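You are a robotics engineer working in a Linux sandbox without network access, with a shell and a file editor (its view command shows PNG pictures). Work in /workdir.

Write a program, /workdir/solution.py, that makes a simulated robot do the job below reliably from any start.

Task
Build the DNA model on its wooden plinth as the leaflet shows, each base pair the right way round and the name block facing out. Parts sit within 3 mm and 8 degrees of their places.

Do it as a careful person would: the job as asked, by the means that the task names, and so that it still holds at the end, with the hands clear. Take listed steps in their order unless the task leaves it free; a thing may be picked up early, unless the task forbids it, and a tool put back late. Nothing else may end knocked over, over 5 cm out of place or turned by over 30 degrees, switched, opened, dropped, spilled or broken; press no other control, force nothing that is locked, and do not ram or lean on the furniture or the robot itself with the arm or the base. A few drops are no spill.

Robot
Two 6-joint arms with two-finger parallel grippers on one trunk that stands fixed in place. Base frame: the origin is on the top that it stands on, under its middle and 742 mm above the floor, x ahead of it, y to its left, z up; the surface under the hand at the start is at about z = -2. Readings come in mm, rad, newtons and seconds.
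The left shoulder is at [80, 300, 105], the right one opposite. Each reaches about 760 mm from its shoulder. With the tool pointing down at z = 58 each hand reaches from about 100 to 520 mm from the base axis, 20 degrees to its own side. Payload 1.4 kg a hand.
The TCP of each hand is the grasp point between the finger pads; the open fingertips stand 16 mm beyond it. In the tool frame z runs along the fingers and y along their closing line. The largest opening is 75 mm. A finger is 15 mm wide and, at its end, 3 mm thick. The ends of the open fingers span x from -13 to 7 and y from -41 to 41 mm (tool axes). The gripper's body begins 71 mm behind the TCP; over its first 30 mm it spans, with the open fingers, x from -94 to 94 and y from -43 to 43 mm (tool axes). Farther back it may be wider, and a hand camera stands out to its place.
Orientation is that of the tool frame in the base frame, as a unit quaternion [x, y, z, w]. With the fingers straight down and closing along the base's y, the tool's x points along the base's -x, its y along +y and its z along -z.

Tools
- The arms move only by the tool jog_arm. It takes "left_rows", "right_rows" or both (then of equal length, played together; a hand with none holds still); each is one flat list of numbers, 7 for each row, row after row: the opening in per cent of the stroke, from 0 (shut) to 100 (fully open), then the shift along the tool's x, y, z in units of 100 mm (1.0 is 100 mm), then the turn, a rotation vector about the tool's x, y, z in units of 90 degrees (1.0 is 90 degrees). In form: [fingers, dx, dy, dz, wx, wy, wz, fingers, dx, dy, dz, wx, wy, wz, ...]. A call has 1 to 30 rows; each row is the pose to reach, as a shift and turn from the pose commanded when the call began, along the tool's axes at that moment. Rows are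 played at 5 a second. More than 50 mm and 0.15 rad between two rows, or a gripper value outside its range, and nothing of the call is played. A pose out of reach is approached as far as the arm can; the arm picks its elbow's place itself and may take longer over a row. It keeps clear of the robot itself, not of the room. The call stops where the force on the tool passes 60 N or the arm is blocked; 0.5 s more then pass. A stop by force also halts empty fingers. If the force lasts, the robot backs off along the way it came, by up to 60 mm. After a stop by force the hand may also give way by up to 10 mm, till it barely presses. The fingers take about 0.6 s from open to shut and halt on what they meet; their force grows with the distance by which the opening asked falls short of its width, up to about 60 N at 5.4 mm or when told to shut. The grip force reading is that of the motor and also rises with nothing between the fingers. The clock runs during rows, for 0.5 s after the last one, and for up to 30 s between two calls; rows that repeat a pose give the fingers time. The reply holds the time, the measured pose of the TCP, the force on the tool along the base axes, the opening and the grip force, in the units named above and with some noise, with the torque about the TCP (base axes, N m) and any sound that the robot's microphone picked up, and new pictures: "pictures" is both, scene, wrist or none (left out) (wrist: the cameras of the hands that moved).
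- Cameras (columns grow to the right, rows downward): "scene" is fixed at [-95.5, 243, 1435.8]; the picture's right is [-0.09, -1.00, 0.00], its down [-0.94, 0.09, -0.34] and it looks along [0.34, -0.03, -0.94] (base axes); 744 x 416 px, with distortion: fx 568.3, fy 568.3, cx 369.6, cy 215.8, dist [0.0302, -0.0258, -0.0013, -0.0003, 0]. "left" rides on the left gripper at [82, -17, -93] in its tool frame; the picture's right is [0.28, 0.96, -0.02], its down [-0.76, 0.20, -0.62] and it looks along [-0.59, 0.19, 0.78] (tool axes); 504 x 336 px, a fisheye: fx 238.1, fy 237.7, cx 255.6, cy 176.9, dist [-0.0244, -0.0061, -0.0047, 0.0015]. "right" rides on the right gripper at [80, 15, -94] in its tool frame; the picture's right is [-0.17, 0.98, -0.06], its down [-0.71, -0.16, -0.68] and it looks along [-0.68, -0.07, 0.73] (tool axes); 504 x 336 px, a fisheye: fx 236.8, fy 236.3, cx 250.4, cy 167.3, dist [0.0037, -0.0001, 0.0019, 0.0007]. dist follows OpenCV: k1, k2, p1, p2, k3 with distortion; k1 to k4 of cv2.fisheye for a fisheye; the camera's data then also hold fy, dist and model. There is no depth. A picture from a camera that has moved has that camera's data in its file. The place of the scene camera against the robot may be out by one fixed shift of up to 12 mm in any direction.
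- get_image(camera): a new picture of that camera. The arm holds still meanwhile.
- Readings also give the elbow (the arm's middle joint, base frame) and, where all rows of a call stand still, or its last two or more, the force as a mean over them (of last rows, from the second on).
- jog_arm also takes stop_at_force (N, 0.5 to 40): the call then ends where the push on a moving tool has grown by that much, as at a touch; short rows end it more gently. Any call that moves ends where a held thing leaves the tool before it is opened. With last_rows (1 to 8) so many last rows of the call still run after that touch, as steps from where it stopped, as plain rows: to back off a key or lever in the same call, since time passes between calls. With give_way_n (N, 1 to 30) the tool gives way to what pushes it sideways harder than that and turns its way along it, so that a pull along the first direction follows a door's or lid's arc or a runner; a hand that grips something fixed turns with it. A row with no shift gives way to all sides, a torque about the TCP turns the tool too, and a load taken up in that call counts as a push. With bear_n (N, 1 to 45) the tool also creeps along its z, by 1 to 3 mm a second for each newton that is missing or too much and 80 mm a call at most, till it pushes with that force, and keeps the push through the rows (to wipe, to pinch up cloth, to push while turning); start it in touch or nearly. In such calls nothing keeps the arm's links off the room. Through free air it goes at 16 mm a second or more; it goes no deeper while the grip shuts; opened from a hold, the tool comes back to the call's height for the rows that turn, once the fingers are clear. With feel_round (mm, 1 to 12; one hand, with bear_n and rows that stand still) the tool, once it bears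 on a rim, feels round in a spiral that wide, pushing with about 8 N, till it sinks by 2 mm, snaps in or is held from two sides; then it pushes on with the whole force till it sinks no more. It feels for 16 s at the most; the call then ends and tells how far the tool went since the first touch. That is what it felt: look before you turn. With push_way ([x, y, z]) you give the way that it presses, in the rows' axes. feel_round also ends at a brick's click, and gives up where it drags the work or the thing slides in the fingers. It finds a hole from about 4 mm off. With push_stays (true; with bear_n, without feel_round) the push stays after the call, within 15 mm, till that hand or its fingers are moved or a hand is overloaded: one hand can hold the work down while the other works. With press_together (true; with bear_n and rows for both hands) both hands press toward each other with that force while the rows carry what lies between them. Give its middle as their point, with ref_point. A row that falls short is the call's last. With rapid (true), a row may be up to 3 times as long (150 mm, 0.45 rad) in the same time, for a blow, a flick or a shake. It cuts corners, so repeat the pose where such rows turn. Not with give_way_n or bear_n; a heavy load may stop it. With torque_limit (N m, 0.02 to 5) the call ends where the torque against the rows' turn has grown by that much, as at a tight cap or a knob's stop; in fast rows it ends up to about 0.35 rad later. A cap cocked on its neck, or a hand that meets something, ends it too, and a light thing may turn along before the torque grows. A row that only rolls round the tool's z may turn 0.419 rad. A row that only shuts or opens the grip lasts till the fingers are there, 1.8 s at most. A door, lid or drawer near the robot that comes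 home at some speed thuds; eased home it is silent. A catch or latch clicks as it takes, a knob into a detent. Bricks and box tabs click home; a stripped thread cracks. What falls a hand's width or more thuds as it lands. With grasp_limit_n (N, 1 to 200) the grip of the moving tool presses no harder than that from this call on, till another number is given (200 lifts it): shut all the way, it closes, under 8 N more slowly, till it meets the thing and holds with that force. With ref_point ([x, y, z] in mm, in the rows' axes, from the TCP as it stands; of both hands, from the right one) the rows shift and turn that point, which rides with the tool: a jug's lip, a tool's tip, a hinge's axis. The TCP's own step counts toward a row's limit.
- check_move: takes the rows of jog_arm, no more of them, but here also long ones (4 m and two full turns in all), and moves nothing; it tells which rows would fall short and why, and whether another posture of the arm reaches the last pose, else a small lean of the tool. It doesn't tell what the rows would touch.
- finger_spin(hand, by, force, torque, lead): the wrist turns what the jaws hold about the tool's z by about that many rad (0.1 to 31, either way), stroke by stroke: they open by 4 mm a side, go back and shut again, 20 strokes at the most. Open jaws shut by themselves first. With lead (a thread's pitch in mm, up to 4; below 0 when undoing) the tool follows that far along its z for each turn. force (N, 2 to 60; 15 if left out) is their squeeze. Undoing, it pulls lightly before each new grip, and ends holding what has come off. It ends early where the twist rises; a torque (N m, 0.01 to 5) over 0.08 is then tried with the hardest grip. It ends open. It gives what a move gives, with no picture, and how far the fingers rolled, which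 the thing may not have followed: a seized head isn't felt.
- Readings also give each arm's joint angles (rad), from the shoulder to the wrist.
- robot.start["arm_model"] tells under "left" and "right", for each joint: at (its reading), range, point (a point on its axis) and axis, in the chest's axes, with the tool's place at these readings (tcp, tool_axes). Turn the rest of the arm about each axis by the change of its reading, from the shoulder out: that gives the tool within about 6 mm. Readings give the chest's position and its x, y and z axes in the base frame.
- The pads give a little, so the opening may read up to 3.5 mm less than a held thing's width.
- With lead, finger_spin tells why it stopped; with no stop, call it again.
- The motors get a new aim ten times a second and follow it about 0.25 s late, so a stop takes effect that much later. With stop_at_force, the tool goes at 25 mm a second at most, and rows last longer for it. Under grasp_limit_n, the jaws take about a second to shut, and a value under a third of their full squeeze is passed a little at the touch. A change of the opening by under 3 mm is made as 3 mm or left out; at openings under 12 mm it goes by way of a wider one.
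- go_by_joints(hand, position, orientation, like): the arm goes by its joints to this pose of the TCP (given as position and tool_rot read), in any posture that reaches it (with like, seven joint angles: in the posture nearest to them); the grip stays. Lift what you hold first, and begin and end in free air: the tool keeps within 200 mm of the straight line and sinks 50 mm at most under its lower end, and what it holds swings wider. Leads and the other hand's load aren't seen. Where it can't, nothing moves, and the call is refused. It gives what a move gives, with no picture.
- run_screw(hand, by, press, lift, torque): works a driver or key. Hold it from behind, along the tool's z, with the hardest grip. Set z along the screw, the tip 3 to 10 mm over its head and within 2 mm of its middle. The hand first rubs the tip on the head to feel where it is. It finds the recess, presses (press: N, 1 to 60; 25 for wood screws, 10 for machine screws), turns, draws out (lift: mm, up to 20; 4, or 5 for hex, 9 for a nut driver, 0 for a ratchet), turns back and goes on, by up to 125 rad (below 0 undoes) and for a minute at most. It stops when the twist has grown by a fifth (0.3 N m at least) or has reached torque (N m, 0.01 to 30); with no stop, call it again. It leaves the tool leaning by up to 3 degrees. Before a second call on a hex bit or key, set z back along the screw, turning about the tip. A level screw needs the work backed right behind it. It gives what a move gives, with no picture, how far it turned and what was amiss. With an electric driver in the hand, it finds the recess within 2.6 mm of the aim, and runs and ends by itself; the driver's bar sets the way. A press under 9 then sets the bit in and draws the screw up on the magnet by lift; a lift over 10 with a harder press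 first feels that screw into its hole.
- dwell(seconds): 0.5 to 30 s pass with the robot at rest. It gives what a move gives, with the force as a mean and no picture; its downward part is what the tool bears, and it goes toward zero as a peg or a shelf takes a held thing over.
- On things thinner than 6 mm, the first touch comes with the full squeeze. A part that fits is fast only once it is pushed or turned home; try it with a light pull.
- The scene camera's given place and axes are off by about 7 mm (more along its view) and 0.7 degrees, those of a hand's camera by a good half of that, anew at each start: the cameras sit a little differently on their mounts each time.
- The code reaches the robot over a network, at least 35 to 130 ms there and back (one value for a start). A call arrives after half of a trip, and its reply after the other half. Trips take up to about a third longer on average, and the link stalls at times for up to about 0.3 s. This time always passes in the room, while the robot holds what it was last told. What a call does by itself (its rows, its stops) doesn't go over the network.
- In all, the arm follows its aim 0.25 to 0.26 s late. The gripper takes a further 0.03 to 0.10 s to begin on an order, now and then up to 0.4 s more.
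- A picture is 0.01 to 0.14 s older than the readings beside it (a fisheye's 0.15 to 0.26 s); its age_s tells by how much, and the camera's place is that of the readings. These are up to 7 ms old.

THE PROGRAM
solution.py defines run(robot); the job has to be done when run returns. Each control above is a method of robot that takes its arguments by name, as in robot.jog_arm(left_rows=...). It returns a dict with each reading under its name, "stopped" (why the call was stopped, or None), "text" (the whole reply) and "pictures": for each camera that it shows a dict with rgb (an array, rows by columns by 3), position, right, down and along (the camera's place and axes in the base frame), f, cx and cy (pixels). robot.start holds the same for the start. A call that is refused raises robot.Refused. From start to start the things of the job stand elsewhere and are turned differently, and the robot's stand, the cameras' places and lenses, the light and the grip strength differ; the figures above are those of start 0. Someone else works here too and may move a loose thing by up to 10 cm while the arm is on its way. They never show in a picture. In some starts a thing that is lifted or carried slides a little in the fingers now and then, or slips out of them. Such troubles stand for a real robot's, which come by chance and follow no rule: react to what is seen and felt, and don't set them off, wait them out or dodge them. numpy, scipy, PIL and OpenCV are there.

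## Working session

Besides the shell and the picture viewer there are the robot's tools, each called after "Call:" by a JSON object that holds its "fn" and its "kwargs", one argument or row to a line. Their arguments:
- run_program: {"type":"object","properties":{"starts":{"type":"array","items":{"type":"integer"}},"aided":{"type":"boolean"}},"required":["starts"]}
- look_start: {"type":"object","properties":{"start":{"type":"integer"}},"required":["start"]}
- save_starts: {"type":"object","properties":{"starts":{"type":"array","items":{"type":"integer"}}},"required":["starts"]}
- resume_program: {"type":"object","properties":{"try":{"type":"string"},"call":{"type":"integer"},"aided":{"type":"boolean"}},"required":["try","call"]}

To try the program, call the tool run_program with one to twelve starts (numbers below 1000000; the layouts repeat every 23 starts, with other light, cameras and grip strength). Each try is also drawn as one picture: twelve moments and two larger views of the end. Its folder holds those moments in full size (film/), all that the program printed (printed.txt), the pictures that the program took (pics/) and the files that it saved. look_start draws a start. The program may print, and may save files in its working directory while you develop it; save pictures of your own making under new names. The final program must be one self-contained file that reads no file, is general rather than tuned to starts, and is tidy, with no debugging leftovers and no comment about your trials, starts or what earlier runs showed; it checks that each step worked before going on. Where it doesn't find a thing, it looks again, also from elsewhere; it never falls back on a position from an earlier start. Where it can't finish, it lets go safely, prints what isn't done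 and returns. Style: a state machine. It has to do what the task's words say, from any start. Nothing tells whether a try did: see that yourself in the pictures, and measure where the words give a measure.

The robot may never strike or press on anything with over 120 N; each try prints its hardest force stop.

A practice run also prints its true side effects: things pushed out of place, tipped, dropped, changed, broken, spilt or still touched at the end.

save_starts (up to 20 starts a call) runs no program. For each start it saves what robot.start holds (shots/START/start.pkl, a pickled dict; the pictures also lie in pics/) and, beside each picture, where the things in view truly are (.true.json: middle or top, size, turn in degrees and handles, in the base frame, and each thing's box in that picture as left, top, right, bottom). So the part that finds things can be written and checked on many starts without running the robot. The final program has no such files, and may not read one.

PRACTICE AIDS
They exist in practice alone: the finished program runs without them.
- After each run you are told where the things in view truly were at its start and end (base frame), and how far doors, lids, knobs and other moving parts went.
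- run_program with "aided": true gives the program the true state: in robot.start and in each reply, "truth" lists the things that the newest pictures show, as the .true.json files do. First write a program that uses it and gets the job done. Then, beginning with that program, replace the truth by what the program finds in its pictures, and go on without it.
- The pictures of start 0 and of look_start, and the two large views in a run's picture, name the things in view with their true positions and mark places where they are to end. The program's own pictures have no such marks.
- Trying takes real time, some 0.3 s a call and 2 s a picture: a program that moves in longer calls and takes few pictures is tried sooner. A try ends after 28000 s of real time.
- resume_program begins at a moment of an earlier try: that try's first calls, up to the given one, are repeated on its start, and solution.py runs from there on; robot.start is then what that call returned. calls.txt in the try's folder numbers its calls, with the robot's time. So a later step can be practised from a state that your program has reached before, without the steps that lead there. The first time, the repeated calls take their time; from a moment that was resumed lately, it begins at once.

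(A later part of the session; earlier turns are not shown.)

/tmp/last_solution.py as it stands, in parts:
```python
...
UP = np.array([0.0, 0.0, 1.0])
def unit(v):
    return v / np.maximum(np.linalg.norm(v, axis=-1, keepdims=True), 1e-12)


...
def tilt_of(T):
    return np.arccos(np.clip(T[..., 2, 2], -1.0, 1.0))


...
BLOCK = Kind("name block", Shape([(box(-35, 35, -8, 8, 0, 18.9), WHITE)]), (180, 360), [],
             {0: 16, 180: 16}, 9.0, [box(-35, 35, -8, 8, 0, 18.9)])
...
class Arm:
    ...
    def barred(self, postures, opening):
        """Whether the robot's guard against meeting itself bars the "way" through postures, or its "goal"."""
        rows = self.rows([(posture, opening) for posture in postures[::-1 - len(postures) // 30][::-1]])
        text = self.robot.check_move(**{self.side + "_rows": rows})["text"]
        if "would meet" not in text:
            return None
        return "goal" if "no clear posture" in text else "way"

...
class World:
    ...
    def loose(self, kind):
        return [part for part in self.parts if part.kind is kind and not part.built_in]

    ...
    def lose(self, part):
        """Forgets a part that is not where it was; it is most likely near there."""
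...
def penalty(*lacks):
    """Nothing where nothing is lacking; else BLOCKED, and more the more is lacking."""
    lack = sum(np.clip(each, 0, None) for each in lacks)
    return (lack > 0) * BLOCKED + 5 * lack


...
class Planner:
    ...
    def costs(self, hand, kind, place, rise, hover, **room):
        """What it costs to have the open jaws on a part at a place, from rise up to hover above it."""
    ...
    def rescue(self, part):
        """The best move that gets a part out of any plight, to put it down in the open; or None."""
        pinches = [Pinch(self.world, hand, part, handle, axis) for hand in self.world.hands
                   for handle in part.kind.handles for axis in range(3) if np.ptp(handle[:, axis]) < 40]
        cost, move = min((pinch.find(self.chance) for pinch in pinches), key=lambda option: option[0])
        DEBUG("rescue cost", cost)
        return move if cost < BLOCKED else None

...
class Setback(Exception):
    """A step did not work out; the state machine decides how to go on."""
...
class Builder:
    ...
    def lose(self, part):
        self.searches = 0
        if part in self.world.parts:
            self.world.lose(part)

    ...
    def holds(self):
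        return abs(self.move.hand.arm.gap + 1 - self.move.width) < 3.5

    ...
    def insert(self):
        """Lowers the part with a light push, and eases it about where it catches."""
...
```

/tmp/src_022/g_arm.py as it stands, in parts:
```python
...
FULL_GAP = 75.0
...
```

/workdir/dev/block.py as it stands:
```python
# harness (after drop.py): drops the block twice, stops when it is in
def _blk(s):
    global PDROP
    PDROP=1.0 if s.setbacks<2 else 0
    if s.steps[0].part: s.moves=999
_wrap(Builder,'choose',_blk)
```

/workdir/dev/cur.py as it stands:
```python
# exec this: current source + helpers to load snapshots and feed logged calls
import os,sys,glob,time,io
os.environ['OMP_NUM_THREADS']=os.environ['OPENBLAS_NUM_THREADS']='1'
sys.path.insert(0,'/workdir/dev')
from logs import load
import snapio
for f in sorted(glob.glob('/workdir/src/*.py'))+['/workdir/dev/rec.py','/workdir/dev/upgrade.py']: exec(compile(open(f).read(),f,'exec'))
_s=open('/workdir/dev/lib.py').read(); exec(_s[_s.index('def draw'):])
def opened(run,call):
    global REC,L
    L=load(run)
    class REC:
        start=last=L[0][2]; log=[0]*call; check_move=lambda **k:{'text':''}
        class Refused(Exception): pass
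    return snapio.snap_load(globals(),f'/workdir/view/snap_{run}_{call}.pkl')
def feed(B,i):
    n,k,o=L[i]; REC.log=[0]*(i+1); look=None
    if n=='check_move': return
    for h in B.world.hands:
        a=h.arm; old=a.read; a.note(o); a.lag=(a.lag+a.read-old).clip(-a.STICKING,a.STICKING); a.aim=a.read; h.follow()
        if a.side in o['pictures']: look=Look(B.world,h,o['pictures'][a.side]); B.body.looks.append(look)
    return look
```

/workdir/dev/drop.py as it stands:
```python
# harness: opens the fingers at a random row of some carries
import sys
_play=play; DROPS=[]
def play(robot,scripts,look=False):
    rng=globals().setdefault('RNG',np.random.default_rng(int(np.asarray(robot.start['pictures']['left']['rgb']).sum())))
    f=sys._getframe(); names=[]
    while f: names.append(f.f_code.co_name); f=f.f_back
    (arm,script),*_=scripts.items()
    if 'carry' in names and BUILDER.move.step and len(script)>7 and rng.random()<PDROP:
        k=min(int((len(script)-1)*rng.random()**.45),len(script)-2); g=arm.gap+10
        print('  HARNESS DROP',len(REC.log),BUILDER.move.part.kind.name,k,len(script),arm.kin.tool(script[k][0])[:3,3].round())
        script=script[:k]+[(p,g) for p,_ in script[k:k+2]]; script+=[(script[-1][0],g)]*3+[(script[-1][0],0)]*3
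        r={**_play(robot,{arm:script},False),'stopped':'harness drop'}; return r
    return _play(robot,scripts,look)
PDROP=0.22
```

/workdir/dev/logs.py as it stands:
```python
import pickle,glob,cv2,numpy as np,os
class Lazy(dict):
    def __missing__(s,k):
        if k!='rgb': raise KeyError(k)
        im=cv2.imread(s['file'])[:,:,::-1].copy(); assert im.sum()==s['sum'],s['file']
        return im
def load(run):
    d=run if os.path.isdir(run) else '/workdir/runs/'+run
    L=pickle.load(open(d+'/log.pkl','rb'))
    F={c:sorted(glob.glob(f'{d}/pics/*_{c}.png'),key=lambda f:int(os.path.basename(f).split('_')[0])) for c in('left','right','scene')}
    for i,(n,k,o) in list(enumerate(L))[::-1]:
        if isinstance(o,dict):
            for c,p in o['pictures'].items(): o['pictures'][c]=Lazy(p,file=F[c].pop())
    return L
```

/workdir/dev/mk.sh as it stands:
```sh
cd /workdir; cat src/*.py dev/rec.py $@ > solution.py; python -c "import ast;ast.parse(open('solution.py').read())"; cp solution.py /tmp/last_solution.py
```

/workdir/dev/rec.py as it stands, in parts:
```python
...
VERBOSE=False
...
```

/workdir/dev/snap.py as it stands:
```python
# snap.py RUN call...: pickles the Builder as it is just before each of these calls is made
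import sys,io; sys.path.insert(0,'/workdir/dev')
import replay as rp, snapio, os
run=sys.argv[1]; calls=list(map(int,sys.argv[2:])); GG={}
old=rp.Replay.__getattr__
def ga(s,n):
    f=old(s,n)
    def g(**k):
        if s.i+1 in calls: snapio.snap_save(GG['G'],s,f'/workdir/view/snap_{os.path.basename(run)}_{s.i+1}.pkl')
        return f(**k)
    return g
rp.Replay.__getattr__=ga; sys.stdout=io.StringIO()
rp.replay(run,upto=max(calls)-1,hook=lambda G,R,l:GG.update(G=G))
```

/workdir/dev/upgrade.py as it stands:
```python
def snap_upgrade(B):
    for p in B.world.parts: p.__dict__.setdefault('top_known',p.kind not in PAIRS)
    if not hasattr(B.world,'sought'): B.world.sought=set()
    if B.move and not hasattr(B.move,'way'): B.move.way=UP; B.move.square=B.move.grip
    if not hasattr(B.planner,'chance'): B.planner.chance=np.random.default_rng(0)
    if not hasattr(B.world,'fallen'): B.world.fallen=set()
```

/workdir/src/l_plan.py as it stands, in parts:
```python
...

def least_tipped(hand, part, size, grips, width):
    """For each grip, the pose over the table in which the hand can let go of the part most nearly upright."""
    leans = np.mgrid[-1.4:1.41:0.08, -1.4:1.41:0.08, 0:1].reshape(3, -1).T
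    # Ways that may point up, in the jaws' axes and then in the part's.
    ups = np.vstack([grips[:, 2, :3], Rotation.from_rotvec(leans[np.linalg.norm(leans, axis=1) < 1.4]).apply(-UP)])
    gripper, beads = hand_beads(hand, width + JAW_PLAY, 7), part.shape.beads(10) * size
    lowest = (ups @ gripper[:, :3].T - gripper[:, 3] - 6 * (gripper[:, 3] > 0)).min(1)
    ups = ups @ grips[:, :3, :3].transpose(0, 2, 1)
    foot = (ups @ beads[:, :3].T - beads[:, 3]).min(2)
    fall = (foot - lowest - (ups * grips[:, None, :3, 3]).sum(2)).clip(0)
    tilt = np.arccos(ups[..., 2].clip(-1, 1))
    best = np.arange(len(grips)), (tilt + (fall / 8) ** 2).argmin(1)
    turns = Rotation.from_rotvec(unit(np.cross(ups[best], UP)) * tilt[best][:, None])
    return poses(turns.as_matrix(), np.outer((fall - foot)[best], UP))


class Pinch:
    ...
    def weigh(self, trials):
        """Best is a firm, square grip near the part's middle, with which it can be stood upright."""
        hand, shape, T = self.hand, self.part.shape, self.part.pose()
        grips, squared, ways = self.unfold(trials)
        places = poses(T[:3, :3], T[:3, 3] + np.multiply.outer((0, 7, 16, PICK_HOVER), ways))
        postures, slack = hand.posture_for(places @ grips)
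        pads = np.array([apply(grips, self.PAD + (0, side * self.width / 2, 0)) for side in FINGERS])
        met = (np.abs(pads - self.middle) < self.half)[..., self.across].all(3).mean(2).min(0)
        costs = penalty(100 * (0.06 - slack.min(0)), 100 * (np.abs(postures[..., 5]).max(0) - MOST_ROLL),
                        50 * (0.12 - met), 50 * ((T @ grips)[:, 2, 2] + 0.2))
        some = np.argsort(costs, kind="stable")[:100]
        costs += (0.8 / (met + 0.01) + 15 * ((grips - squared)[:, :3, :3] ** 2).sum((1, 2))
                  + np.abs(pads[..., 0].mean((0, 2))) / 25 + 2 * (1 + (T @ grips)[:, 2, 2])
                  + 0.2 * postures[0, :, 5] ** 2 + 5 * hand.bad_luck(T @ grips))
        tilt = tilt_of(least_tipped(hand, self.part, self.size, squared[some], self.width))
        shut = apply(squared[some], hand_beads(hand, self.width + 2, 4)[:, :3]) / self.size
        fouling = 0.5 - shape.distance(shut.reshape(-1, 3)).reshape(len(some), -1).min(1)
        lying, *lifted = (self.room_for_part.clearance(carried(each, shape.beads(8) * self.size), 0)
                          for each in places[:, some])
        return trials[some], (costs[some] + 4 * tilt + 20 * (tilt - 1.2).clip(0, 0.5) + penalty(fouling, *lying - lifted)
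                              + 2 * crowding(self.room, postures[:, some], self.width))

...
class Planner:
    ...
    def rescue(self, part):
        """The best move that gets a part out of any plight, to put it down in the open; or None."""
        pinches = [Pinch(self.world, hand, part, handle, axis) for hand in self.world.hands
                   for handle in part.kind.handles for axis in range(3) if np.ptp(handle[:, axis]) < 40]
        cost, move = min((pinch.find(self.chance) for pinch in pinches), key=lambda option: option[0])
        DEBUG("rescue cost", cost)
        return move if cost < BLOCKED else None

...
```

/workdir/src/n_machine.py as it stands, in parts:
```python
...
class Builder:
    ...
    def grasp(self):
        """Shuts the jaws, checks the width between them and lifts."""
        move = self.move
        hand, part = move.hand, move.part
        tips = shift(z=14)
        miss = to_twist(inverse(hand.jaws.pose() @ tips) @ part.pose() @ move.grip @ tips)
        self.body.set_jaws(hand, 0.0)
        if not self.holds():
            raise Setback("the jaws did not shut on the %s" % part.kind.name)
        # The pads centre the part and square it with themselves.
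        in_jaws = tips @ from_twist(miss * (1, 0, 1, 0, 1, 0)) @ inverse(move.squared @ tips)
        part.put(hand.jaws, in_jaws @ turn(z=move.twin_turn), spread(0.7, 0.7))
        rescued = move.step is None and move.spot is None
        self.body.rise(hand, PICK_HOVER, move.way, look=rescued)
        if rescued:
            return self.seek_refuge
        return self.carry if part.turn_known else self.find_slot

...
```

```bash
cd /workdir && for r in 76 79; do grep -v -e SEARCH -e 'block guess' -e approach -e align -e insert -e 'direct cost' -e slid runs/025_start$r/trace.txt | cut -c1-110 | head -64; echo; done
```

```text
  [9] lettering 1.00 0.00 0.00 1.00 [-50.49 126.85 114.02] 
  [11] lettering -1.00 0.00 0.01 1.00 [-230.23  -76.83  252.75] 
  [13] lettering -1.00 0.00 0.00 1.00 [-268.13  -40.45  147.28] 
  [13] relay cost 5.10 direct 21.83 ideal 0.61 
[13] t=34 MOVE right name block [ 445. -596.   -8.] -> [140.   0.] w 16.3 lean -5
[24] t=57 MOVE right name block [140.  -1.  -8.] -> name block w 16.3 lean 10
  HARNESS DROP 31 name block 16 36 [211. -69.  66.]
Setback: the arm was stopped: harness drop
  [31] LOSE name block [215. -80.  37.] 9 
  [33] ADD rung [310. -46.  -7.] 0.10 
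  [35] LOSE rung [265. -65.  -7.] 9 
  [35] ADD name block [205. -39.  -1.] 81.97 
  [37] lettering 1.00 0.17 0.70 1.00 [-94.83 140.36  28.05] 
  [39] rescue cost 3.15 
[39] t=92 MOVE right name block [212. -57.   2.] -> RESCUE tilt 89 w 19.2 lean 0
  [44] refuge [120.  40.] 24.43 11.60 
  [48] LOSE name block [119.  39.   4.] 6 
  [53] ADD name block [138.  44.   2.] 82.97 
  [55] lettering 1.00 0.26 0.94 1.00 [-36.65 161.26  25.29] 
  [57] rescue cost 3.45 
[57] t=140 MOVE left name block [141.  28.   0.] -> RESCUE tilt 86 w 19.2 lean -0
  [62] refuge [140. -60.] 25.35 11.58 
  [67] LOSE name block [139. -60.   3.] 6 
  [73] ADD name block [133. -36.  -9.] 0.52 
  [77] lettering -1.00 0.00 0.00 1.00 [108.7  -86.2  106.07] 
  [81] lettering -1.00 0.01 0.01 1.00 [  -6.6  -131.8   138.88] 
  [86] lettering -1.00 0.00 0.00 1.00 [  17.83 -128.96  115.03] 
[86] t=221 MOVE right name block [134. -35. -11.] -> name block w 16.3 lean -5
Setback: the jaws did not shut on the name block
[95] t=242 MOVE left name block [135. -34. -11.] -> name block w 16.3 lean -20
Setback: the jaws did not shut on the name block
[103] t=262 MOVE right name block [134. -34. -11.] -> name block w 16.3 lean 0
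Setback: the jaws did not shut on the name block
[111] t=280 MOVE right name block [136. -34. -11.] -> name block w 16.3 lean -25
Setback: the jaws did not shut on the name block
  [117] relay cost 3.87 direct 10.49 ideal 0.61 
[117] t=291 MOVE left name block [135. -34. -11.] -> [160. -20.] w 16.3 lean 10
Setback: the jaws did not shut on the name block
[125] t=310 MOVE right name block [135. -34. -11.] -> name block w 16.3 lean 25
Setback: the jaws did not shut on the name block
[133] t=328 MOVE left name block [137. -33. -11.] -> name block w 16.3 lean -25
Setback: the jaws did not shut on the name block
[141] t=347 MOVE right name block [138. -33. -11.] -> name block w 16.3 lean -30
  [146] LOSE name block [138. -33. -11.] 22 
Setback: the name block is not where it was
  [152] LOSE rung [ 455. -236.   -7.] 19 
  [152] ADD rung [ 447. -241.   -7.] 0.02 
  [156] LOSE rung [ 448. -241.   -7.] 1 
  [156] ADD rung [ 455. -236.   -7.] 0.05 
  [156] ADD name block [128. -40.   2.] 89.12 
  [158] lettering 1.00 0.21 0.73 1.00 [  5.33 179.52 -38.94] 
  [160] rescue cost 4.69 
[160] t=404 MOVE right name block [147. -29.   2.] -> RESCUE tilt 92 w 19.2 lean -0
  [165] refuge [120.  80.] 19.91 11.18 
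  [170] LOSE name block [120.  80.   1.] 6 
  [176] ADD name block [104.  59.   4.] 90.09 
  [178] lettering 1.00 0.17 0.77 1.00 [ 55.87 176.96  65.28] 
  [180] rescue cost 3.14 
[180] t=469 MOVE right name block [123.  58.   2.] -> RESCUE tilt 92 w 19.2 lean 0
  [190] refuge [120.  40.] 25.88 10.65 
  [194] LOSE name block [120.  39.   3.] 9 
  [199] ADD name block [104.  64.   3.] 89.73 
  [201] lettering 1.00 0.25 0.87 1.00 [ 54.6  172.83 -42.2 ] 
  [205] rescue cost 3.26 

  [9] lettering 1.00 0.80 0.18 1.00 [102.52 123.72 107.84] 
[9] t=26 MOVE right name block [ 535. -499.   -6.] -> name block w 16.0 lean -15
  HARNESS DROP 17 name block 6 17 [ 435. -357.   75.]
Setback: the arm was stopped: harness drop
  [17] LOSE name block [ 423. -346.   52.] 4 
  [19] LOSE A-T pair [ 425. -327.   -6.] 6 
  [19] ADD A-T pair [ 424. -320.   -6.] 0.04 
  [21] ADD name block [ 466. -359.    4.] 91.36 
  [23] lettering 1.00 0.73 0.17 1.00 [ 91.27 175.42  46.7 ] 
  [25] LOSE G-C pair [ 487. -397.   -6.] 9 
  [25] ADD G-C pair [ 488. -398.   -6.] 0.04 
  [25] rescue cost 3.28 
[25] t=63 MOVE right name block [ 466. -363.    2.] -> RESCUE tilt 89 w 18.8 lean -0
  [30] refuge [ 360. -560.] 27.30 11.39 
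  [34] LOSE name block [ 361. -560.    6.] 6 
  [37] ADD name block [ 369. -548.    4.] 92.71 
  [39] lettering 1.00 0.80 0.16 1.00 [ 43.89 173.82  88.22] 
  [41] rescue cost 3.30 
[41] t=104 MOVE right name block [ 368. -548.    4.] -> RESCUE tilt 92 w 18.8 lean -0
  [46] refuge [ 340. -580.] 24.79 11.47 
  [50] LOSE name block [ 340. -581.    7.] 6 
  [71] ADD name block [ 343. -588.   -0.] 91.83 
  [73] lettering 1.00 1.19 0.32 0.95 [ -5.6  200.17  19.27] 
  [75] rescue cost 3.49 
[75] t=226 MOVE right name block [ 343. -587.    1.] -> RESCUE tilt 91 w 18.9 lean -0
  [80] refuge [ 340. -620.] 24.20 9.17 
  [84] LOSE name block [ 342. -621.    4.] 6 
  [87] ADD name block [ 339. -649.    2.] 90.31 
  [89] lettering 1.00 0.14 0.61 1.00 [ 87.09 183.35  23.23] 
  [91] rescue cost 4.38 
[91] t=269 MOVE right name block [ 343. -631.   -3.] -> RESCUE tilt 78 w 18.9 lean 0
  [97] refuge [ 340. -640.] 24.12 6.61 
  [101] LOSE name block [ 339. -641.    2.] 7 
  [104] ADD name block [ 337. -644.    3.] 87.22 
  [106] lettering 1.00 0.55 0.11 1.00 [-140.51  136.25   -7.95] 
  [108] rescue cost 3.65 
[108] t=315 MOVE right name block [ 337. -646.    1.] -> RESCUE tilt 84 w 18.9 lean -0
  [113] refuge [ 320. -640.] 23.97 9.19 
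  [117] LOSE name block [ 321. -640.    3.] 6 
  [120] ADD name block [ 320. -649.    4.] 90.94 
  [122] lettering 1.00 1.02 0.29 1.00 [-73.52 158.17 -35.73] 
  [124] rescue cost 3.37 
[124] t=358 MOVE right name block [ 322. -652.    3.] -> RESCUE tilt 90 w 18.9 lean -0
  [129] refuge [ 340. -640.] 29.37 10.21 
  [133] LOSE name block [ 340. -641.    6.] 6 
  [138] ADD name block [ 340. -671.   -0.] 89.62 
  [142] LOSE name block [ 340. -671.   -0.] 0 
Setback: the name block is not where it was
  [144] ADD name block [ 270. -681.   -2.] 91.97 
  [146] lettering 1.00 0.29 1.15 1.00 [-67.94 146.    70.6 ] 
  [148] rescue cost 3.49 
[148] t=420 MOVE right name block [ 272. -660.    1.] -> RESCUE tilt 87 w 18.9 lean -0
  [153] refuge [ 340. -640.] 24.43 9.04 
  [157] LOSE name block [ 339. -641.    4.] 6 
  [160] ADD name block [ 341. -663.  -12.] 13.18 
  [162] lettering 1.00 0.00 0.00 0.96 [ 16.38  86.74 130.81] 
  [164] lettering -1.00 0.01 0.01 1.00 [-187.07 -107.41  198.98] 
  [166] lettering -1.00 0.11 0.08 1.00 [-32.63 -48.56 205.44] 
[168] t=471 MOVE right name block [ 338. -658.   -9.] -> name block w 16.0 lean 5
Setback: the jaws did not shut on the name block
[174] t=484 MOVE right name block [ 338. -659.   -9.] -> name block w 16.0 lean -15
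  [177] LOSE name block [ 338. -659.   -9.] 8 
Setback: the name block is not where it was
  [181] ADD name block [ 338. -647.    2.] 89.84 
```

```bash
cd /workdir && cat > /tmp/e.py <<'E'
import sys; sys.path.insert(0,'dev'); from ed import *
sub('l','''def least_tipped(''','''def unsteadiness(kind, ups):
    """How far from upright a part is, given the way up in its axes. The narrow block is apt to roll over."""
    return np.arccos(ups[..., 2].clip(-1, 1)) + 3 * (kind is BLOCK) * np.abs(ups[..., 1])


def least_tipped(''')
sub('l','''    tilt = np.arccos(ups[..., 2].clip(-1, 1))
    best = np.arange(len(grips)), (tilt + (fall / 8) ** 2).argmin(1)
    turns = Rotation.from_rotvec(unit(np.cross(ups[best], UP)) * tilt[best][:, None])
''','''    best = np.arange(len(grips)), (unsteadiness(part.kind, ups) + (fall / 8) ** 2).argmin(1)
    turns = Rotation.from_rotvec(unit(np.cross(ups[best], UP)) * np.arccos(ups[best][:, 2:].clip(-1, 1)))
''')
sub('l','''        tilt = tilt_of(least_tipped(hand, self.part, self.size, squared[some], self.width))
''','''        put_down = least_tipped(hand, self.part, self.size, squared[some], self.width)
        toppling = 4 * unsteadiness(self.part.kind, put_down[:, 2, :3]) + 20 * (tilt_of(put_down) - 1.2).clip(0, 0.5)
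''')
sub('l','''(costs[some] + 4 * tilt + 20 * (tilt - 1.2).clip(0, 0.5) + penalty(fouling, *lying - lifted)''','''(costs[some] + toppling + penalty(fouling, *lying - lifted)''')
sub('n','''        if not self.holds():
            raise Setback("the jaws did not shut''','''        if not self.holds():
            if part.parent is self.world.table:
                # It may lie otherwise than it seemed.
                self.lose(part)
            raise Setback("the jaws did not shut''')
E
python /tmp/e.py; python dev/snap.py runs/025_start79 25 41 >/dev/null; cat > /tmp/a.py <<'E'
exec(open('dev/cur.py').read())
for c in (25,41):
    B=opened('025_start79',c); feed(B,c); VERBOSE=True
    b=B.world.loose(BLOCK)[0]; m=B.planner.rescue(b)
    T=least_tipped(m.hand,b,B.world.size,m.squared[None],m.width)[0]; print(T[2], m.squared[:3,2:].T)
E
python /tmp/a.py
```

```text
  [25] slid name block 0.43 0.69 [ 4.95 -1.03 -2.89] [ 2.3  -0.2  -1.23] 
  [25] LOSE G-C pair [ 487. -397.   -6.] 9 
  [25] ADD G-C pair [ 487. -398.   -6.] 0.04 
  [25] pinch left 15.93 2118.31 [58.63 64.75] [-25.78  -0.    17.19] 
  [25] pinch left 18.82 2601.37 [64.64 70.82] [ 25.78  -0.   -17.19] 
  [25] pinch right 15.93 2126.44 [63.59 64.95] [ 25.78  -0.   -17.19] 
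  [25] pinch right 18.82 5.95 [89.35  1.86] [0.65 0.   0.01] 
  [25] rescue cost 5.95 
[ 0.44 -0.17  0.88 17.89] [[-0.05  1.    0.  ]
 [12.8  -5.94  9.41]]
  [41] slid name block 0.70 0.92 [ 0.47  1.01 -2.47] [1.62 0.76 0.14] 
  [41] pinch left 15.95 4101.58 [73.27 78.16] [-13.41   0.    17.19] 
  [41] pinch left 18.84 4302.19 [64.64 77.35] [ 25.78   0.   -17.19] 
  [41] pinch right 15.95 2124.98 [125.21  65.69] [ 25.78  -0.   -17.19] 
  [41] pinch right 18.84 5.46 [90.6  3.6] [-0.6  -0.   -0.87] 
  [41] rescue cost 5.46 
[ 0.44 -0.15  0.88 19.17] [[ -0.09   1.     0.  ]
 [  8.35 -10.46   9.42]]
```

```bash
cd /workdir && cat > /tmp/e.py <<'E'
import sys; sys.path.insert(0,'dev'); from ed import *
sub('l','''                   for handle in part.kind.handles for axis in range(3) if np.ptp(handle[:, axis]) < 40]''','''                   for handle in part.kind.handles for axis in range(3)
                   if np.ptp(handle[:, axis]) * self.world.size < FULL_GAP - 2]''')
E
python /tmp/e.py; python /tmp/a.py | grep -v left; cat src/m_skills.py src/g_arm.py
```

```text
  [25] slid name block 0.43 0.69 [ 4.95 -1.03 -2.89] [ 2.3  -0.2  -1.23] 
  [25] LOSE G-C pair [ 487. -397.   -6.] 9 
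  [25] ADD G-C pair [ 487. -398.   -6.] 0.04 
  [25] pinch right 69.71 4.02 [48.83 39.87] [-2.96  0.    0.02] 
  [25] pinch right 15.93 2145.13 [151.99  66.45] [ 25.78  -0.   -17.19] 
  [25] pinch right 18.82 5.80 [89.3   0.96] [ 0.7   0.   -0.34] 
  [25] rescue cost 4.02 
[-0.04 -0.09  1.    1.98] [[  0.     0.75  -0.66]
 [  0.   -10.2   18.21]]
  [41] slid name block 0.70 0.92 [ 0.47  1.01 -2.47] [1.62 0.76 0.14] 
  [41] pinch right 69.78 3.68 [48.02 42.12] [-1.1   0.   -0.01] 
  [41] pinch right 15.95 2113.02 [145.65  65.17] [ 25.78   0.   -17.19] 
  [41] pinch right 18.84 5.30 [90.29  5.42] [-0.29 -0.   -1.69] 
  [41] rescue cost 3.68 
[-0.04 -0.08  1.    1.88] [[  0.     0.74  -0.67]
 [  0.   -11.44  18.64]]
# ---------------------------------------------------------------------------
# Moving and looking
# ---------------------------------------------------------------------------


class Setback(Exception):
    """A step did not work out; the state machine decides how to go on."""


def straight(A, B, step):
    """Poses from A to B, at most step mm or half as many degrees apart."""
    twist = to_twist(inverse(A) @ B)
    count = int(max(np.linalg.norm(twist[:3]), 2 * np.linalg.norm(twist[3:]) / DEG) / step) + 1
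    return [A @ from_twist(twist * k / count) for k in range(1, count + 1)]


class Body:
    """The robot's two arms and eyes, working on the shared picture of the world."""

    def __init__(self, robot):
        self.world = World([Arm(robot, side) for side in ("left", "right")], robot.start)
        self.robot, self.hands, self.chance = robot, self.world.hands, np.random.default_rng(0)
        self.looks = [Look(self.world, hand, robot.start["pictures"][hand.arm.side]) for hand in self.hands]

    def sees(self, part):
        return part in self.looks[-1].fits

    def perform(self, scripts, look=False):
        rest = 1 if look else 0
        reply = play(self.robot, {hand.arm: script + script[-1:] * rest for hand, script in scripts.items()}, look)
        for hand in scripts:
            hand.follow()
        if reply["stopped"]:
            raise Setback("the arm was stopped: " + reply["stopped"])
        for hand in scripts if look else ():
            if self.world.handled:
                self.world.belief.widen(self.world.handled, self.world.leeway(self.world.handled, 0.3, 0.3))
            self.looks = self.looks[-15:] + [Look(self.world, hand, reply["pictures"][hand.arm.side])]

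    def riders(self, hand, gap):
        beads, load = hand_beads(hand, gap, 12), self.world.load_of(hand)
        if load:
            beads = np.vstack([beads, carried(load.local, load.shape.beads(12) * self.world.size)])
        return beads

    def set_out(self, hand, posture, opening=None, look=False, onward=()):
        """Goes to a posture if there is a clear way to it and on to further ones; tells whether it did."""
        arm = hand.arm
        if not arm.in_step:
            arm.get_in_step()
            hand.follow()
        opening = arm.opening if opening is None else opening
        goal = posture.clip(arm.kin.low + 0.03, arm.kin.high - 0.03)
        room, riders = Room(self.world, hand), self.riders(hand, max(opening, arm.gap))
        hand.bound_for = hand.chain([goal, *onward][-1])[0]
        for margin in (18, 30, 45):
            way = Route(room, goal, riders, margin).find(self.chance)
            if way is None:
                break
            barred = arm.barred([*way, *onward], min(opening + 4, FULL_GAP))
            if not barred:
                stride = 28 if self.world.load_of(hand) else 38
                self.perform({hand: [(each, opening) for each in arm.paced(way, stride)]}, look)
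                return True
            if barred == "goal":
                break
        return False

    def travel(self, hand, posture, opening=None, look=False):
        if not self.set_out(hand, posture, opening, look):
            raise Setback("there is no clear way for the %s arm" % hand.arm.side)

    def make_way_for(self, hand):
        """Sends every other hand to rest."""
        for other in self.hands:
            if other is not hand and np.abs(other.arm.aim - other.rest).max() > 0.05:
                self.travel(other, other.rest)

    def glide(self, hand, targets, grip, step, look=False, touching=False):
        """Takes a gripped frame straight through poses, making up for each joint's dead travel.

        In free air the way starts where the hand is. In touch it starts where the hand was bound
        for, so that the push does not build up from call to call.
        """
        arm = hand.arm
        start = hand.bound_for if touching else hand.jaws.pose()
        way = [start @ inverse(grip)]
        for target in targets:
            way += straight(way[-1], target, step)
        dead = (arm.STICKING - hand.linkage.values[6:12]).clip(0)
        stray = (0.0 if touching else 0.5) * (arm.aim - arm.lag - arm.read)
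        at, aim, heading, script = hand.posture_for(start)[0], arm.aim, arm.lag / arm.STICKING, []
        for posture in hand.reach(np.array(way[1:]), grip)[0]:
            change = posture - at
            moving = (np.abs(change) > 8e-4) | (change * heading > 0.6 * np.abs(change))
            aim = aim + moving * (change - stray + (np.sign(change) - heading) * dead)
            at, heading, stray = at + moving * change, np.where(moving, np.sign(change), heading), stray * ~moving
            script.append((aim.clip(arm.kin.low + 0.01, arm.kin.high - 0.01), arm.opening))
        hand.bound_for = hand.chain(at)[0]
        self.perform({hand: script}, look)

    def rise(self, hand, height, way=UP, look=False):
        tips = shift(z=14)
        self.glide(hand, [shift(*height * way) @ hand.jaws.pose() @ tips], inverse(tips), 8, look)

    def push(self, hand, forces):
        """Adds these downward forces, one for each row, to the hand's push. A stop takes the push off."""
        arm = hand.arm
        play(self.robot, {arm: [(arm.aim + arm.bearing_down(arm.read, force), arm.opening) for force in forces]})
        if not arm.in_step:
            hand.troubles.append(hand.bound_for)
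            arm.get_in_step()
        hand.follow()

    def set_jaws(self, hand, opening, look=False):
        self.perform({hand: [(hand.arm.aim, opening)] * 3}, look)

    def put_down_here(self, hand):
        """Lowers the load until it rests on whatever is under it, and lets go."""
        load, before = self.world.load_of(hand), np.inf
        while self.world.floor + 1 < load.pose()[2, 3] < before - 2:
            before = load.pose()[2, 3]
            self.rise(hand, -7)
        self.set_jaws(hand, hand.arm.gap + JAW_PLAY)
        self.world.lose(load)
        self.rise(hand, PICK_HOVER)

    def view_merits(self, hand, cameras, points, normals, distance):
        """For each camera pose and point: how squarely and closely the point would show."""
        picture = Picture(self.robot.start["pictures"][hand.arm.side])
        sight = points - cameras[:, None, :3, 3]
        seen, far = sight @ cameras[:, :3, :3], np.linalg.norm(sight, axis=2)
        back = inverse(hand.camera.local)
        fingers = [(FINGERS[side], back @ shift(y=side * FULL_GAP / 2), 1.0) for side in FINGERS]
        free = (picture.materials(fingers, 8) == TABLE).astype(np.float32)
        free = cv2.erode(free, np.ones((7, 7), np.uint8), borderValue=0)
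        shown = cv2.remap(free, picture.pixels(seen).astype(np.float32) / 8 - 0.5, None, cv2.INTER_LINEAR)
        squareness = (-1.3 * (sight * normals).sum(2) / far).clip(0, 1)
        # The helix hides a point whose line of sight passes nearer to its axis than the point lies.
        to_peak = self.world.peak() - points
        share = (sight * to_peak)[..., :2].sum(2) / (sight[..., :2] ** 2).sum(2)
        passing = to_peak - share.clip(-1, 0)[..., None] * sight
        shown *= (passing[..., 2] < 0) | (np.linalg.norm(passing[..., :2], axis=2)
                                          > np.minimum(np.linalg.norm(to_peak[:, :2], axis=1) - 20, 75))
        return shown * squareness * np.minimum(1.0, distance / far) ** 3

    def free_postures(self, hand, most_lean, most_sideways, count):
        """Postures, drawn at random, that hold the hand well clear of everything."""
        bearing, radius, z, lean, sideways, roll = self.chance.uniform(
            (-1.5, 130, 60, -0.2, -most_sideways, -1.6), (1.5, 540, 330, most_lean, most_sideways, 1.6),
            (count, 6)).T
        R = about(2, bearing) @ about(1, -lean) @ about(0, sideways) @ about(2, roll) @ DOWN[:3, :3]
        p = np.c_[hand.arm.kin.base[:2] + np.c_[radius * np.cos(bearing), radius * np.sin(bearing)], z]
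        postures, slack = hand.posture_for(poses(R, p))
        postures = postures[slack > 0.1]
        room = Room(self.world, hand, other_at_rest=True)
        return postures[(room.gaps(postures, hand_beads(hand, FULL_GAP, 40), 36) > (35, 18, 35)).all(1)]

    def view(self, points, normals, weights, distance):
        """Looks at points from where most of their weight shows; returns how well each did."""
        options = []
        for hand in self.hands:
            postures = self.free_postures(hand, 1.2, 0.5, 1500)
            merits = self.view_merits(hand, hand.chain(postures)[0] @ hand.camera.local, points, normals, distance)
            worth = merits @ weights / (20 + np.abs(postures - hand.arm.aim).sum(1))
            options += [(worth[k], hand, postures[k], merits[k]) for k in np.argsort(-worth)[:3]]
        for _, hand, posture, merits in sorted(options, key=lambda option: -option[0]):
            self.make_way_for(hand)
            if self.set_out(hand, posture, FULL_GAP, look=True):
                return merits
        raise Setback("there is no clear way to a place to look from")

    def view_anew(self, part):
        """Looks at a part from an open side other than the last."""
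        middle = self.world.middle_of(part)
        normals = np.vstack([about(2, np.arange(0, 360, 30) * DEG) @ unit(np.array([1, 0, up])) for up in (0.5, 1.5)])
        others = [(each.shape, shift(*-middle) @ each.pose(), self.world.size)
                  for each in self.world.parts if each is not part]
        last = unit(self.looks[-1].camera()[:3, 3] - middle)
        weights = (trace(others, normals)[1] < 0) - 2 * (normals @ last).clip(0) ** 4
        self.view(np.tile(middle, (len(normals), 1)), normals, weights + 0.1, 200)

    def present(self, hand, part):
        """Turns the underside of a held part to the other hand's camera, low over the table."""
        viewer = self.world.other(hand)
        holds, views = self.free_postures(hand, 2.0, 1.4, 5000), self.free_postures(viewer, 1.5, 1.0, 2500)
        places = hand.chain(holds)[0] @ part.local
        low = (places[:, 2, 3] < 180) & (np.abs(places[:, 1, 3]) < 300) & self.world.is_table(places[:, :2, 3])
        holds, places = holds[low], places[low]
        cameras = viewer.chain(views)[0] @ viewer.camera.local
        worth = self.view_merits(viewer, cameras, places[:, :3, 3], -0.7 * places[:, :3, 2], 150) ** 2
        worth /= 100 + places[:, 2, 3]
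        for view, hold in zip(*np.unravel_index(np.argsort(-worth, axis=None)[:3000], worth.shape)):
            own = arm_beads(hand, holds[hold], self.riders(hand, hand.arm.gap))
            other = arm_beads(viewer, views[view], self.riders(viewer, FULL_GAP))
            if ((cdist(own[:, :3], other[:, :3]) - own[:, 3:] - other[:, 3]).min() > 45
                    and self.set_out(hand, holds[hold])):
                self.travel(viewer, views[view], FULL_GAP, look=True)
                return
        raise Setback("the hands cannot meet to look under the %s" % part.kind.name)


# ---------------------------------------------------------------------------
# Driving an arm
# ---------------------------------------------------------------------------

FULL_GAP = 75.0
DOWN = np.diag([-1.0, 1.0, -1.0, 1.0])


class Arm:
    """Keeps one arm's readings and the posture it was last told, and turns postures into rows."""

    # Friction leaves each joint about this far short of its aim.
    STICKING = np.array([1.8, 4.8, 4.6, 4.5, 2.6, 2.3]) * 1e-3
    # How hard each joint pulls toward its aim, in N mm for a rad.
    STIFFNESS = np.array([80, 80, 80, 10, 10, 10]) * 1e3

    def __init__(self, robot, side):
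        self.robot, self.side = robot, side
        self.kin = Kinematics(robot.start, side)
        self.note(robot.start)
        self.aim, self.lag, self.opening = self.read, np.zeros(6), FULL_GAP
        self.in_step = False

    def note(self, reply):
        quaternion = reply[self.side + "_tool_rot"]
        self.tool = pose(Rotation.from_quat(quaternion).as_matrix(), reply[self.side + "_position"])
        self.read = self.kin.solve(self.tool)[0]
        self.gap, self.joint_angles = reply[self.side + "_finger_gap"], reply[self.side + "_joint angles"]
        self.force = np.array(reply[self.side + "_contact_force"], float)

    def get_in_step(self):
        """Rows count from the commanded pose; only a move to an absolute pose makes it known."""
        for margin in (0.05, 0.15, 0.3):
            posture = self.read.clip(self.kin.low + margin, self.kin.high - margin)
            T = self.kin.tool(posture)
            try:
                reply = self.robot.go_by_joints(
                    hand=self.side, position=T[:3, 3].tolist(), like=list(self.joint_angles),
                    orientation=Rotation.from_matrix(T[:3, :3]).as_quat().tolist())
            except self.robot.Refused:
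                continue
            self.note(reply)
            self.in_step = not reply["stopped"]
            self.aim = posture if self.in_step else self.read
            return

    def paced(self, postures, stride):
        """The way through the postures, in rows of at most stride mm that start and end gently."""
        corners = np.vstack([self.aim, postures])
        shares = np.linspace(0, 1, 9)[1:, None, None]
        fine = corners[:-1] + shares * np.diff(corners, axis=0)
        fine = np.vstack([self.aim, fine.transpose(1, 0, 2).reshape(-1, 6)])
        T = self.kin.tool(fine)
        step = np.maximum(np.linalg.norm(np.diff(T[:, :3, 3], axis=0), axis=1),
                          200 * np.linalg.norm(np.diff(T[:, :3, :3], axis=0), axis=(1, 2)))
        gone = np.r_[0.0, np.cumsum(step + 1e-9)]
        for count in itertools.count(1):
            speeds = np.minimum(np.arange(1, count + 1), np.arange(count, 0, -1)).clip(0, 3) / 3
            if speeds.sum() * stride >= gone[-1]:
                break
        marks = np.cumsum(speeds) / speeds.sum() * gone[-1]
        return list(np.transpose([np.interp(marks, gone, joint) for joint in fine.T]))

    def bearing_down(self, posture, force):
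        """How far beyond a posture the joints must aim for the TCP to push straight down."""
        return -force * self.kin.jacobian(posture, self.kin.tool(posture)[:3, 3])[2] / self.STIFFNESS

    def rows(self, script):
        back, rows, turned = inverse(self.kin.tool(self.aim)), [], np.zeros(3)
        for posture, opening in script:
            moved, shortest = to_twist(back @ self.kin.tool(posture)).reshape(2, 3)
            beyond_half_turn = np.linalg.norm(shortest - turned) > 4
            turned = shortest - 2 * np.pi * unit(shortest) if beyond_half_turn else shortest
            rows += [100 * opening / FULL_GAP, *moved / 100, *turned / (90 * DEG)]
        return [float(value) for value in rows]

    def barred(self, postures, opening):
        """Whether the robot's guard against meeting itself bars the "way" through postures, or its "goal"."""
        rows = self.rows([(posture, opening) for posture in postures[::-1 - len(postures) // 30][::-1]])
        text = self.robot.check_move(**{self.side + "_rows": rows})["text"]
        if "would meet" not in text:
            return None
        return "goal" if "no clear posture" in text else "way"

    def played(self, script, reply):
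        self.note(reply)
        for posture, self.opening in script:
            self.lag = (self.lag + posture - self.aim).clip(-self.STICKING, self.STICKING)
            self.aim = posture
        if reply["stopped"]:
            self.aim, self.in_step = self.read, False


def play(robot, scripts, look=False):
    """Plays a list of (posture, opening) on each arm at once, and returns the last reply."""
    length = max(len(script) for script in scripts.values())
    for first in range(0, length, 30):
        pieces = {arm: (script + script[-1:] * length)[first:min(first + 30, length)]
                  for arm, script in scripts.items()}
        call = {"pictures": "wrist"} if look and first + 30 >= length else {}
        reply = robot.jog_arm(**call, **{arm.side + "_rows": arm.rows(pieces[arm]) for arm in pieces})
        if "out of reach" in reply["text"]:
            reply = {**reply, "stopped": reply["stopped"] or "a row fell short"}
        for arm in pieces:
            arm.played(pieces[arm], reply)
        if reply["stopped"]:
            break
    return reply
```

```bash
cd /workdir && cat > /tmp/e.py <<'E'
import sys; sys.path.insert(0,'dev'); from ed import *
sub('g','rows += [100 * opening / FULL_GAP,','rows += [100 * min(opening / FULL_GAP, 1),')
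sub('m','arm.barred([*way, *onward], min(opening + 4, FULL_GAP))','arm.barred([*way, *onward], opening + 4)')
E
python /tmp/e.py; sh dev/mk.sh dev/drop.py dev/block.py
```

```text
(no output)
```

Call:
{"fn": "run_program", "kwargs": {
  "starts": [76,79,72,80],
  "aided": true
}}

```text
start 76: the program ran to its end; ended at 197 s after 77 calls; force stops 0; side effects: none; picture: runs/026_start76/film.png
truly, at the start (base frame, mm): model plinth middle [311.0, -210.0, 19.0], turned -98.0 degrees; name block middle [444.0, -595.0, 2.0], turned 12.0 degrees; backbone rung middle [265.0, -65.0, 5.0], turned 17.0 degrees; green and red base pair middle [232.0, -492.0, -4.0], turned 8.0 degrees; backbone rung middle [393.0, 21.0, 5.0], turned 94.0 degrees; green and red base pair middle [410.0, -429.0, -4.0], turned 168.0 degrees; backbone rung middle [252.0, 102.0, 5.0], turned 5.0 degrees; yellow and blue base pair middle [256.0, -439.0, -4.0], turned -9.0 degrees; backbone rung middle [161.0, 216.0, 5.0], turned 177.0 degrees; yellow and blue base pair middle [423.0, -340.0, -4.0], turned -19.0 degrees; backbone rung middle [455.0, -235.0, 5.0], turned 118.0 degrees; yellow and blue base pair middle [213.0, -388.0, -4.0], turned 172.0 degrees; backbone rung middle [546.0, 12.0, 5.0], turned -118.0 degrees; green and red base pair middle [414.0, -535.0, -4.0], turned -30.0 degrees; backbone rung middle [347.0, 291.0, 5.0], turned -179.0 degrees; green and red base pair middle [411.0, -381.0, -4.0], turned -17.0 degrees
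truly, at the end (base frame, mm): model plinth middle [229.0, -201.0, 19.0], turned -98.0 degrees; name block middle [175.0, -193.0, 23.0], turned -98.0 degrees; backbone rung middle [268.0, -74.0, 5.0], turned 45.0 degrees; green and red base pair middle [232.0, -492.0, -4.0], turned 8.0 degrees; backbone rung middle [393.0, 21.0, 5.0], turned 94.0 degrees; green and red base pair middle [410.0, -429.0, -4.0], turned 168.0 degrees; backbone rung middle [252.0, 102.0, 5.0], turned 5.0 degrees; yellow and blue base pair middle [256.0, -439.0, -4.0], turned -9.0 degrees; backbone rung middle [161.0, 216.0, 5.0], turned 177.0 degrees; yellow and blue base pair middle [423.0, -340.0, -4.0], turned -19.0 degrees; backbone rung middle [455.0, -235.0, 5.0], turned 118.0 degrees; yellow and blue base pair middle [213.0, -388.0, -4.0], turned 172.0 degrees; backbone rung middle [546.0, 12.0, 5.0], turned -118.0 degrees; green and red base pair middle [414.0, -535.0, -4.0], turned -30.0 degrees; backbone rung middle [347.0, 291.0, 5.0], turned -179.0 degrees; green and red base pair middle [411.0, -381.0, -4.0], turned -17.0 degrees
4 moves 2 setbacks; Not done: rung 1 is not in; base pair 1 is not in; rung 2 is not in; b

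start 79: the program ran to its end; ended at 199 s after 55 calls; force stops 0; side effects: none; picture: runs/026_start79/film.png
truly, at the start (base frame, mm): model plinth middle [372.0, -162.0, 20.0], turned -73.0 degrees; name block middle [535.0, -498.0, 3.0], turned -57.0 degrees; backbone rung middle [168.0, -82.0, 6.0], turned -174.0 degrees; green and red base pair middle [217.0, -393.0, -2.0], turned 13.0 degrees; backbone rung middle [343.0, 10.0, 6.0], turned 2.0 degrees; green and red base pair middle [448.0, -266.0, -2.0], turned -175.0 degrees; backbone rung middle [406.0, 317.0, 6.0], turned 15.0 degrees; yellow and blue base pair middle [214.0, -284.0, -2.0], turned 26.0 degrees; backbone rung middle [143.0, 118.0, 6.0], turned 96.0 degrees; yellow and blue base pair middle [487.0, -396.0, -2.0], turned 15.0 degrees; backbone rung middle [518.0, -134.0, 6.0], turned -107.0 degrees; yellow and blue base pair middle [320.0, -331.0, -2.0], turned -153.0 degrees; backbone rung middle [341.0, 146.0, 6.0], turned -160.0 degrees; green and red base pair middle [425.0, -326.0, -2.0], turned -180.0 degrees; backbone rung middle [556.0, 31.0, 6.0], turned 9.0 degrees; green and red base pair middle [245.0, -457.0, -2.0], turned -159.0 degrees
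truly, at the end (base frame, mm): model plinth middle [372.0, -162.0, 20.0], turned -73.0 degrees; name block middle [450.0, -374.0, 7.0], turned -79.0 degrees; backbone rung middle [168.0, -82.0, 6.0], turned -174.0 degrees; green and red base pair middle [217.0, -393.0, -2.0], turned 13.0 degrees; green and red base pair middle [448.0, -266.0, -2.0], turned -175.0 degrees; backbone rung middle [406.0, 317.0, 6.0], turned 15.0 degrees; yellow and blue base pair middle [214.0, -284.0, -2.0], turned 26.0 degrees; yellow and blue base pair middle [487.0, -396.0, -2.0], turned 15.0 degrees; backbone rung middle [518.0, -134.0, 6.0], turned -107.0 degrees; yellow and blue base pair middle [320.0, -331.0, -2.0], turned -153.0 degrees; green and red base pair middle [425.0, -326.0, -2.0], turned -180.0 degrees; backbone rung middle [556.0, 31.0, 6.0], turned 9.0 degrees; green and red base pair middle [245.0, -457.0, -2.0], turned -159.0 degrees; green and red base pair middle [335.0, -394.0, -2.0], turned -176.0 degrees; backbone rung middle [456.0, -667.0, 6.0], turned -84.0 degrees; yellow and blue base pair middle [387.0, -451.0, -2.0], turned 16.0 degrees
1 moves 1 setbacks; Not done: name block is not in; rung 1 is not in; base pair 1 is not i

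start 72: the program ran to its end; ended at 715 s after 266 calls; force stops 0; side effects: none; picture: runs/026_start72/film.png
truly, at the start (base frame, mm): model plinth middle [358.0, -193.0, 17.0], turned -90.0 degrees; name block middle [619.0, -547.0, 1.0], turned 108.0 degrees; backbone rung middle [156.0, -76.0, 4.0], turned 74.0 degrees; green and red base pair middle [238.0, -350.0, -4.0], turned -165.0 degrees; backbone rung middle [424.0, 299.0, 4.0], turned -150.0 degrees; green and red base pair middle [449.0, -500.0, -4.0], turned -166.0 degrees; backbone rung middle [217.0, 68.0, 4.0], turned 180.0 degrees; yellow and blue base pair middle [295.0, -580.0, -4.0], turned -153.0 degrees; backbone rung middle [158.0, 192.0, 4.0], turned 62.0 degrees; yellow and blue base pair middle [460.0, -342.0, -4.0], turned 34.0 degrees; backbone rung middle [485.0, -216.0, 4.0], turned -70.0 degrees; yellow and blue base pair middle [472.0, -427.0, -4.0], turned -159.0 degrees; backbone rung middle [435.0, -44.0, 4.0], turned 67.0 degrees; green and red base pair middle [253.0, -401.0, -4.0], turned -3.0 degrees; backbone rung middle [563.0, 111.0, 4.0], turned 7.0 degrees; green and red base pair middle [373.0, -381.0, -4.0], turned -7.0 degrees
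truly, at the end (base frame, mm): model plinth middle [356.0, -196.0, 17.0], turned -95.0 degrees; name block middle [305.0, -192.0, 21.0], turned -96.0 degrees; backbone rung middle [156.0, -76.0, 4.0], turned 74.0 degrees; green and red base pair middle [238.0, -350.0, -4.0], turned -165.0 degrees; backbone rung middle [424.0, 299.0, 4.0], turned -150.0 degrees; green and red base pair middle [449.0, -500.0, -4.0], turned -166.0 degrees; backbone rung middle [217.0, 68.0, 4.0], turned 180.0 degrees; yellow and blue base pair middle [295.0, -580.0, -4.0], turned -153.0 degrees; backbone rung middle [158.0, 192.0, 4.0], turned 62.0 degrees; yellow and blue base pair middle [460.0, -342.0, -4.0], turned 34.0 degrees; backbone rung middle [485.0, -216.0, 4.0], turned -70.0 degrees; yellow and blue base pair middle [472.0, -427.0, -4.0], turned -159.0 degrees; backbone rung middle [435.0, -44.0, 4.0], turned 67.0 degrees; green and red base pair middle [253.0, -401.0, -4.0], turned -3.0 degrees; backbone rung middle [563.0, 111.0, 4.0], turned 7.0 degrees; green and red base pair middle [373.0, -381.0, -4.0], turned -7.0 degrees
12 moves 7 setbacks; Not done: rung 1 is not in; base pair 1 is not in; rung 2 is not in; b

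start 80: the program ran to its end; ended at 272 s after 80 calls; force stops 0; side effects: none; picture: runs/026_start80/film.png
truly, at the start (base frame, mm): model plinth middle [306.0, -232.0, 18.0], turned -94.0 degrees; name block middle [380.0, -599.0, 2.0], turned 5.0 degrees; backbone rung middle [216.0, -100.0, 5.0], turned -7.0 degrees; green and red base pair middle [123.0, -441.0, -3.0], turned 25.0 degrees; backbone rung middle [290.0, -19.0, 5.0], turned -24.0 degrees; green and red base pair middle [438.0, -469.0, -3.0], turned -179.0 degrees; backbone rung middle [189.0, -209.0, 5.0], turned 98.0 degrees; yellow and blue base pair middle [230.0, -519.0, -3.0], turned -178.0 degrees; backbone rung middle [272.0, 99.0, 5.0], turned 176.0 degrees; yellow and blue base pair middle [359.0, -521.0, -3.0], turned 171.0 degrees; backbone rung middle [419.0, -290.0, 5.0], turned -83.0 degrees; yellow and blue base pair middle [245.0, -408.0, -3.0], turned -159.0 degrees; backbone rung middle [465.0, 77.0, 5.0], turned -89.0 degrees; green and red base pair middle [280.0, -581.0, -3.0], turned -21.0 degrees; backbone rung middle [427.0, 322.0, 5.0], turned -2.0 degrees; green and red base pair middle [432.0, -422.0, -3.0], turned -7.0 degrees
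truly, at the end (base frame, mm): model plinth middle [306.0, -232.0, 18.0], turned -94.0 degrees; name block middle [315.0, -646.0, 26.0], turned -128.0 degrees; backbone rung middle [216.0, -100.0, 5.0], turned -7.0 degrees; green and red base pair middle [123.0, -441.0, -3.0], turned 25.0 degrees; backbone rung middle [290.0, -19.0, 5.0], turned -24.0 degrees; green and red base pair middle [438.0, -469.0, -3.0], turned -179.0 degrees; backbone rung middle [189.0, -209.0, 5.0], turned 98.0 degrees; yellow and blue base pair middle [230.0, -519.0, -3.0], turned -178.0 degrees; backbone rung middle [272.0, 99.0, 5.0], turned 176.0 degrees; yellow and blue base pair middle [359.0, -521.0, -3.0], turned 171.0 degrees; backbone rung middle [419.0, -290.0, 5.0], turned -83.0 degrees; yellow and blue base pair middle [245.0, -408.0, -3.0], turned -159.0 degrees; backbone rung middle [465.0, 77.0, 5.0], turned -89.0 degrees; green and red base pair middle [280.0, -581.0, -3.0], turned -21.0 degrees; backbone rung middle [427.0, 322.0, 5.0], turned -2.0 degrees; green and red base pair middle [432.0, -422.0, -3.0], turned -7.0 degrees
2 moves 1 setbacks; Not done: name block is not in; rung 1 is not in; base pair 1 is not i
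```

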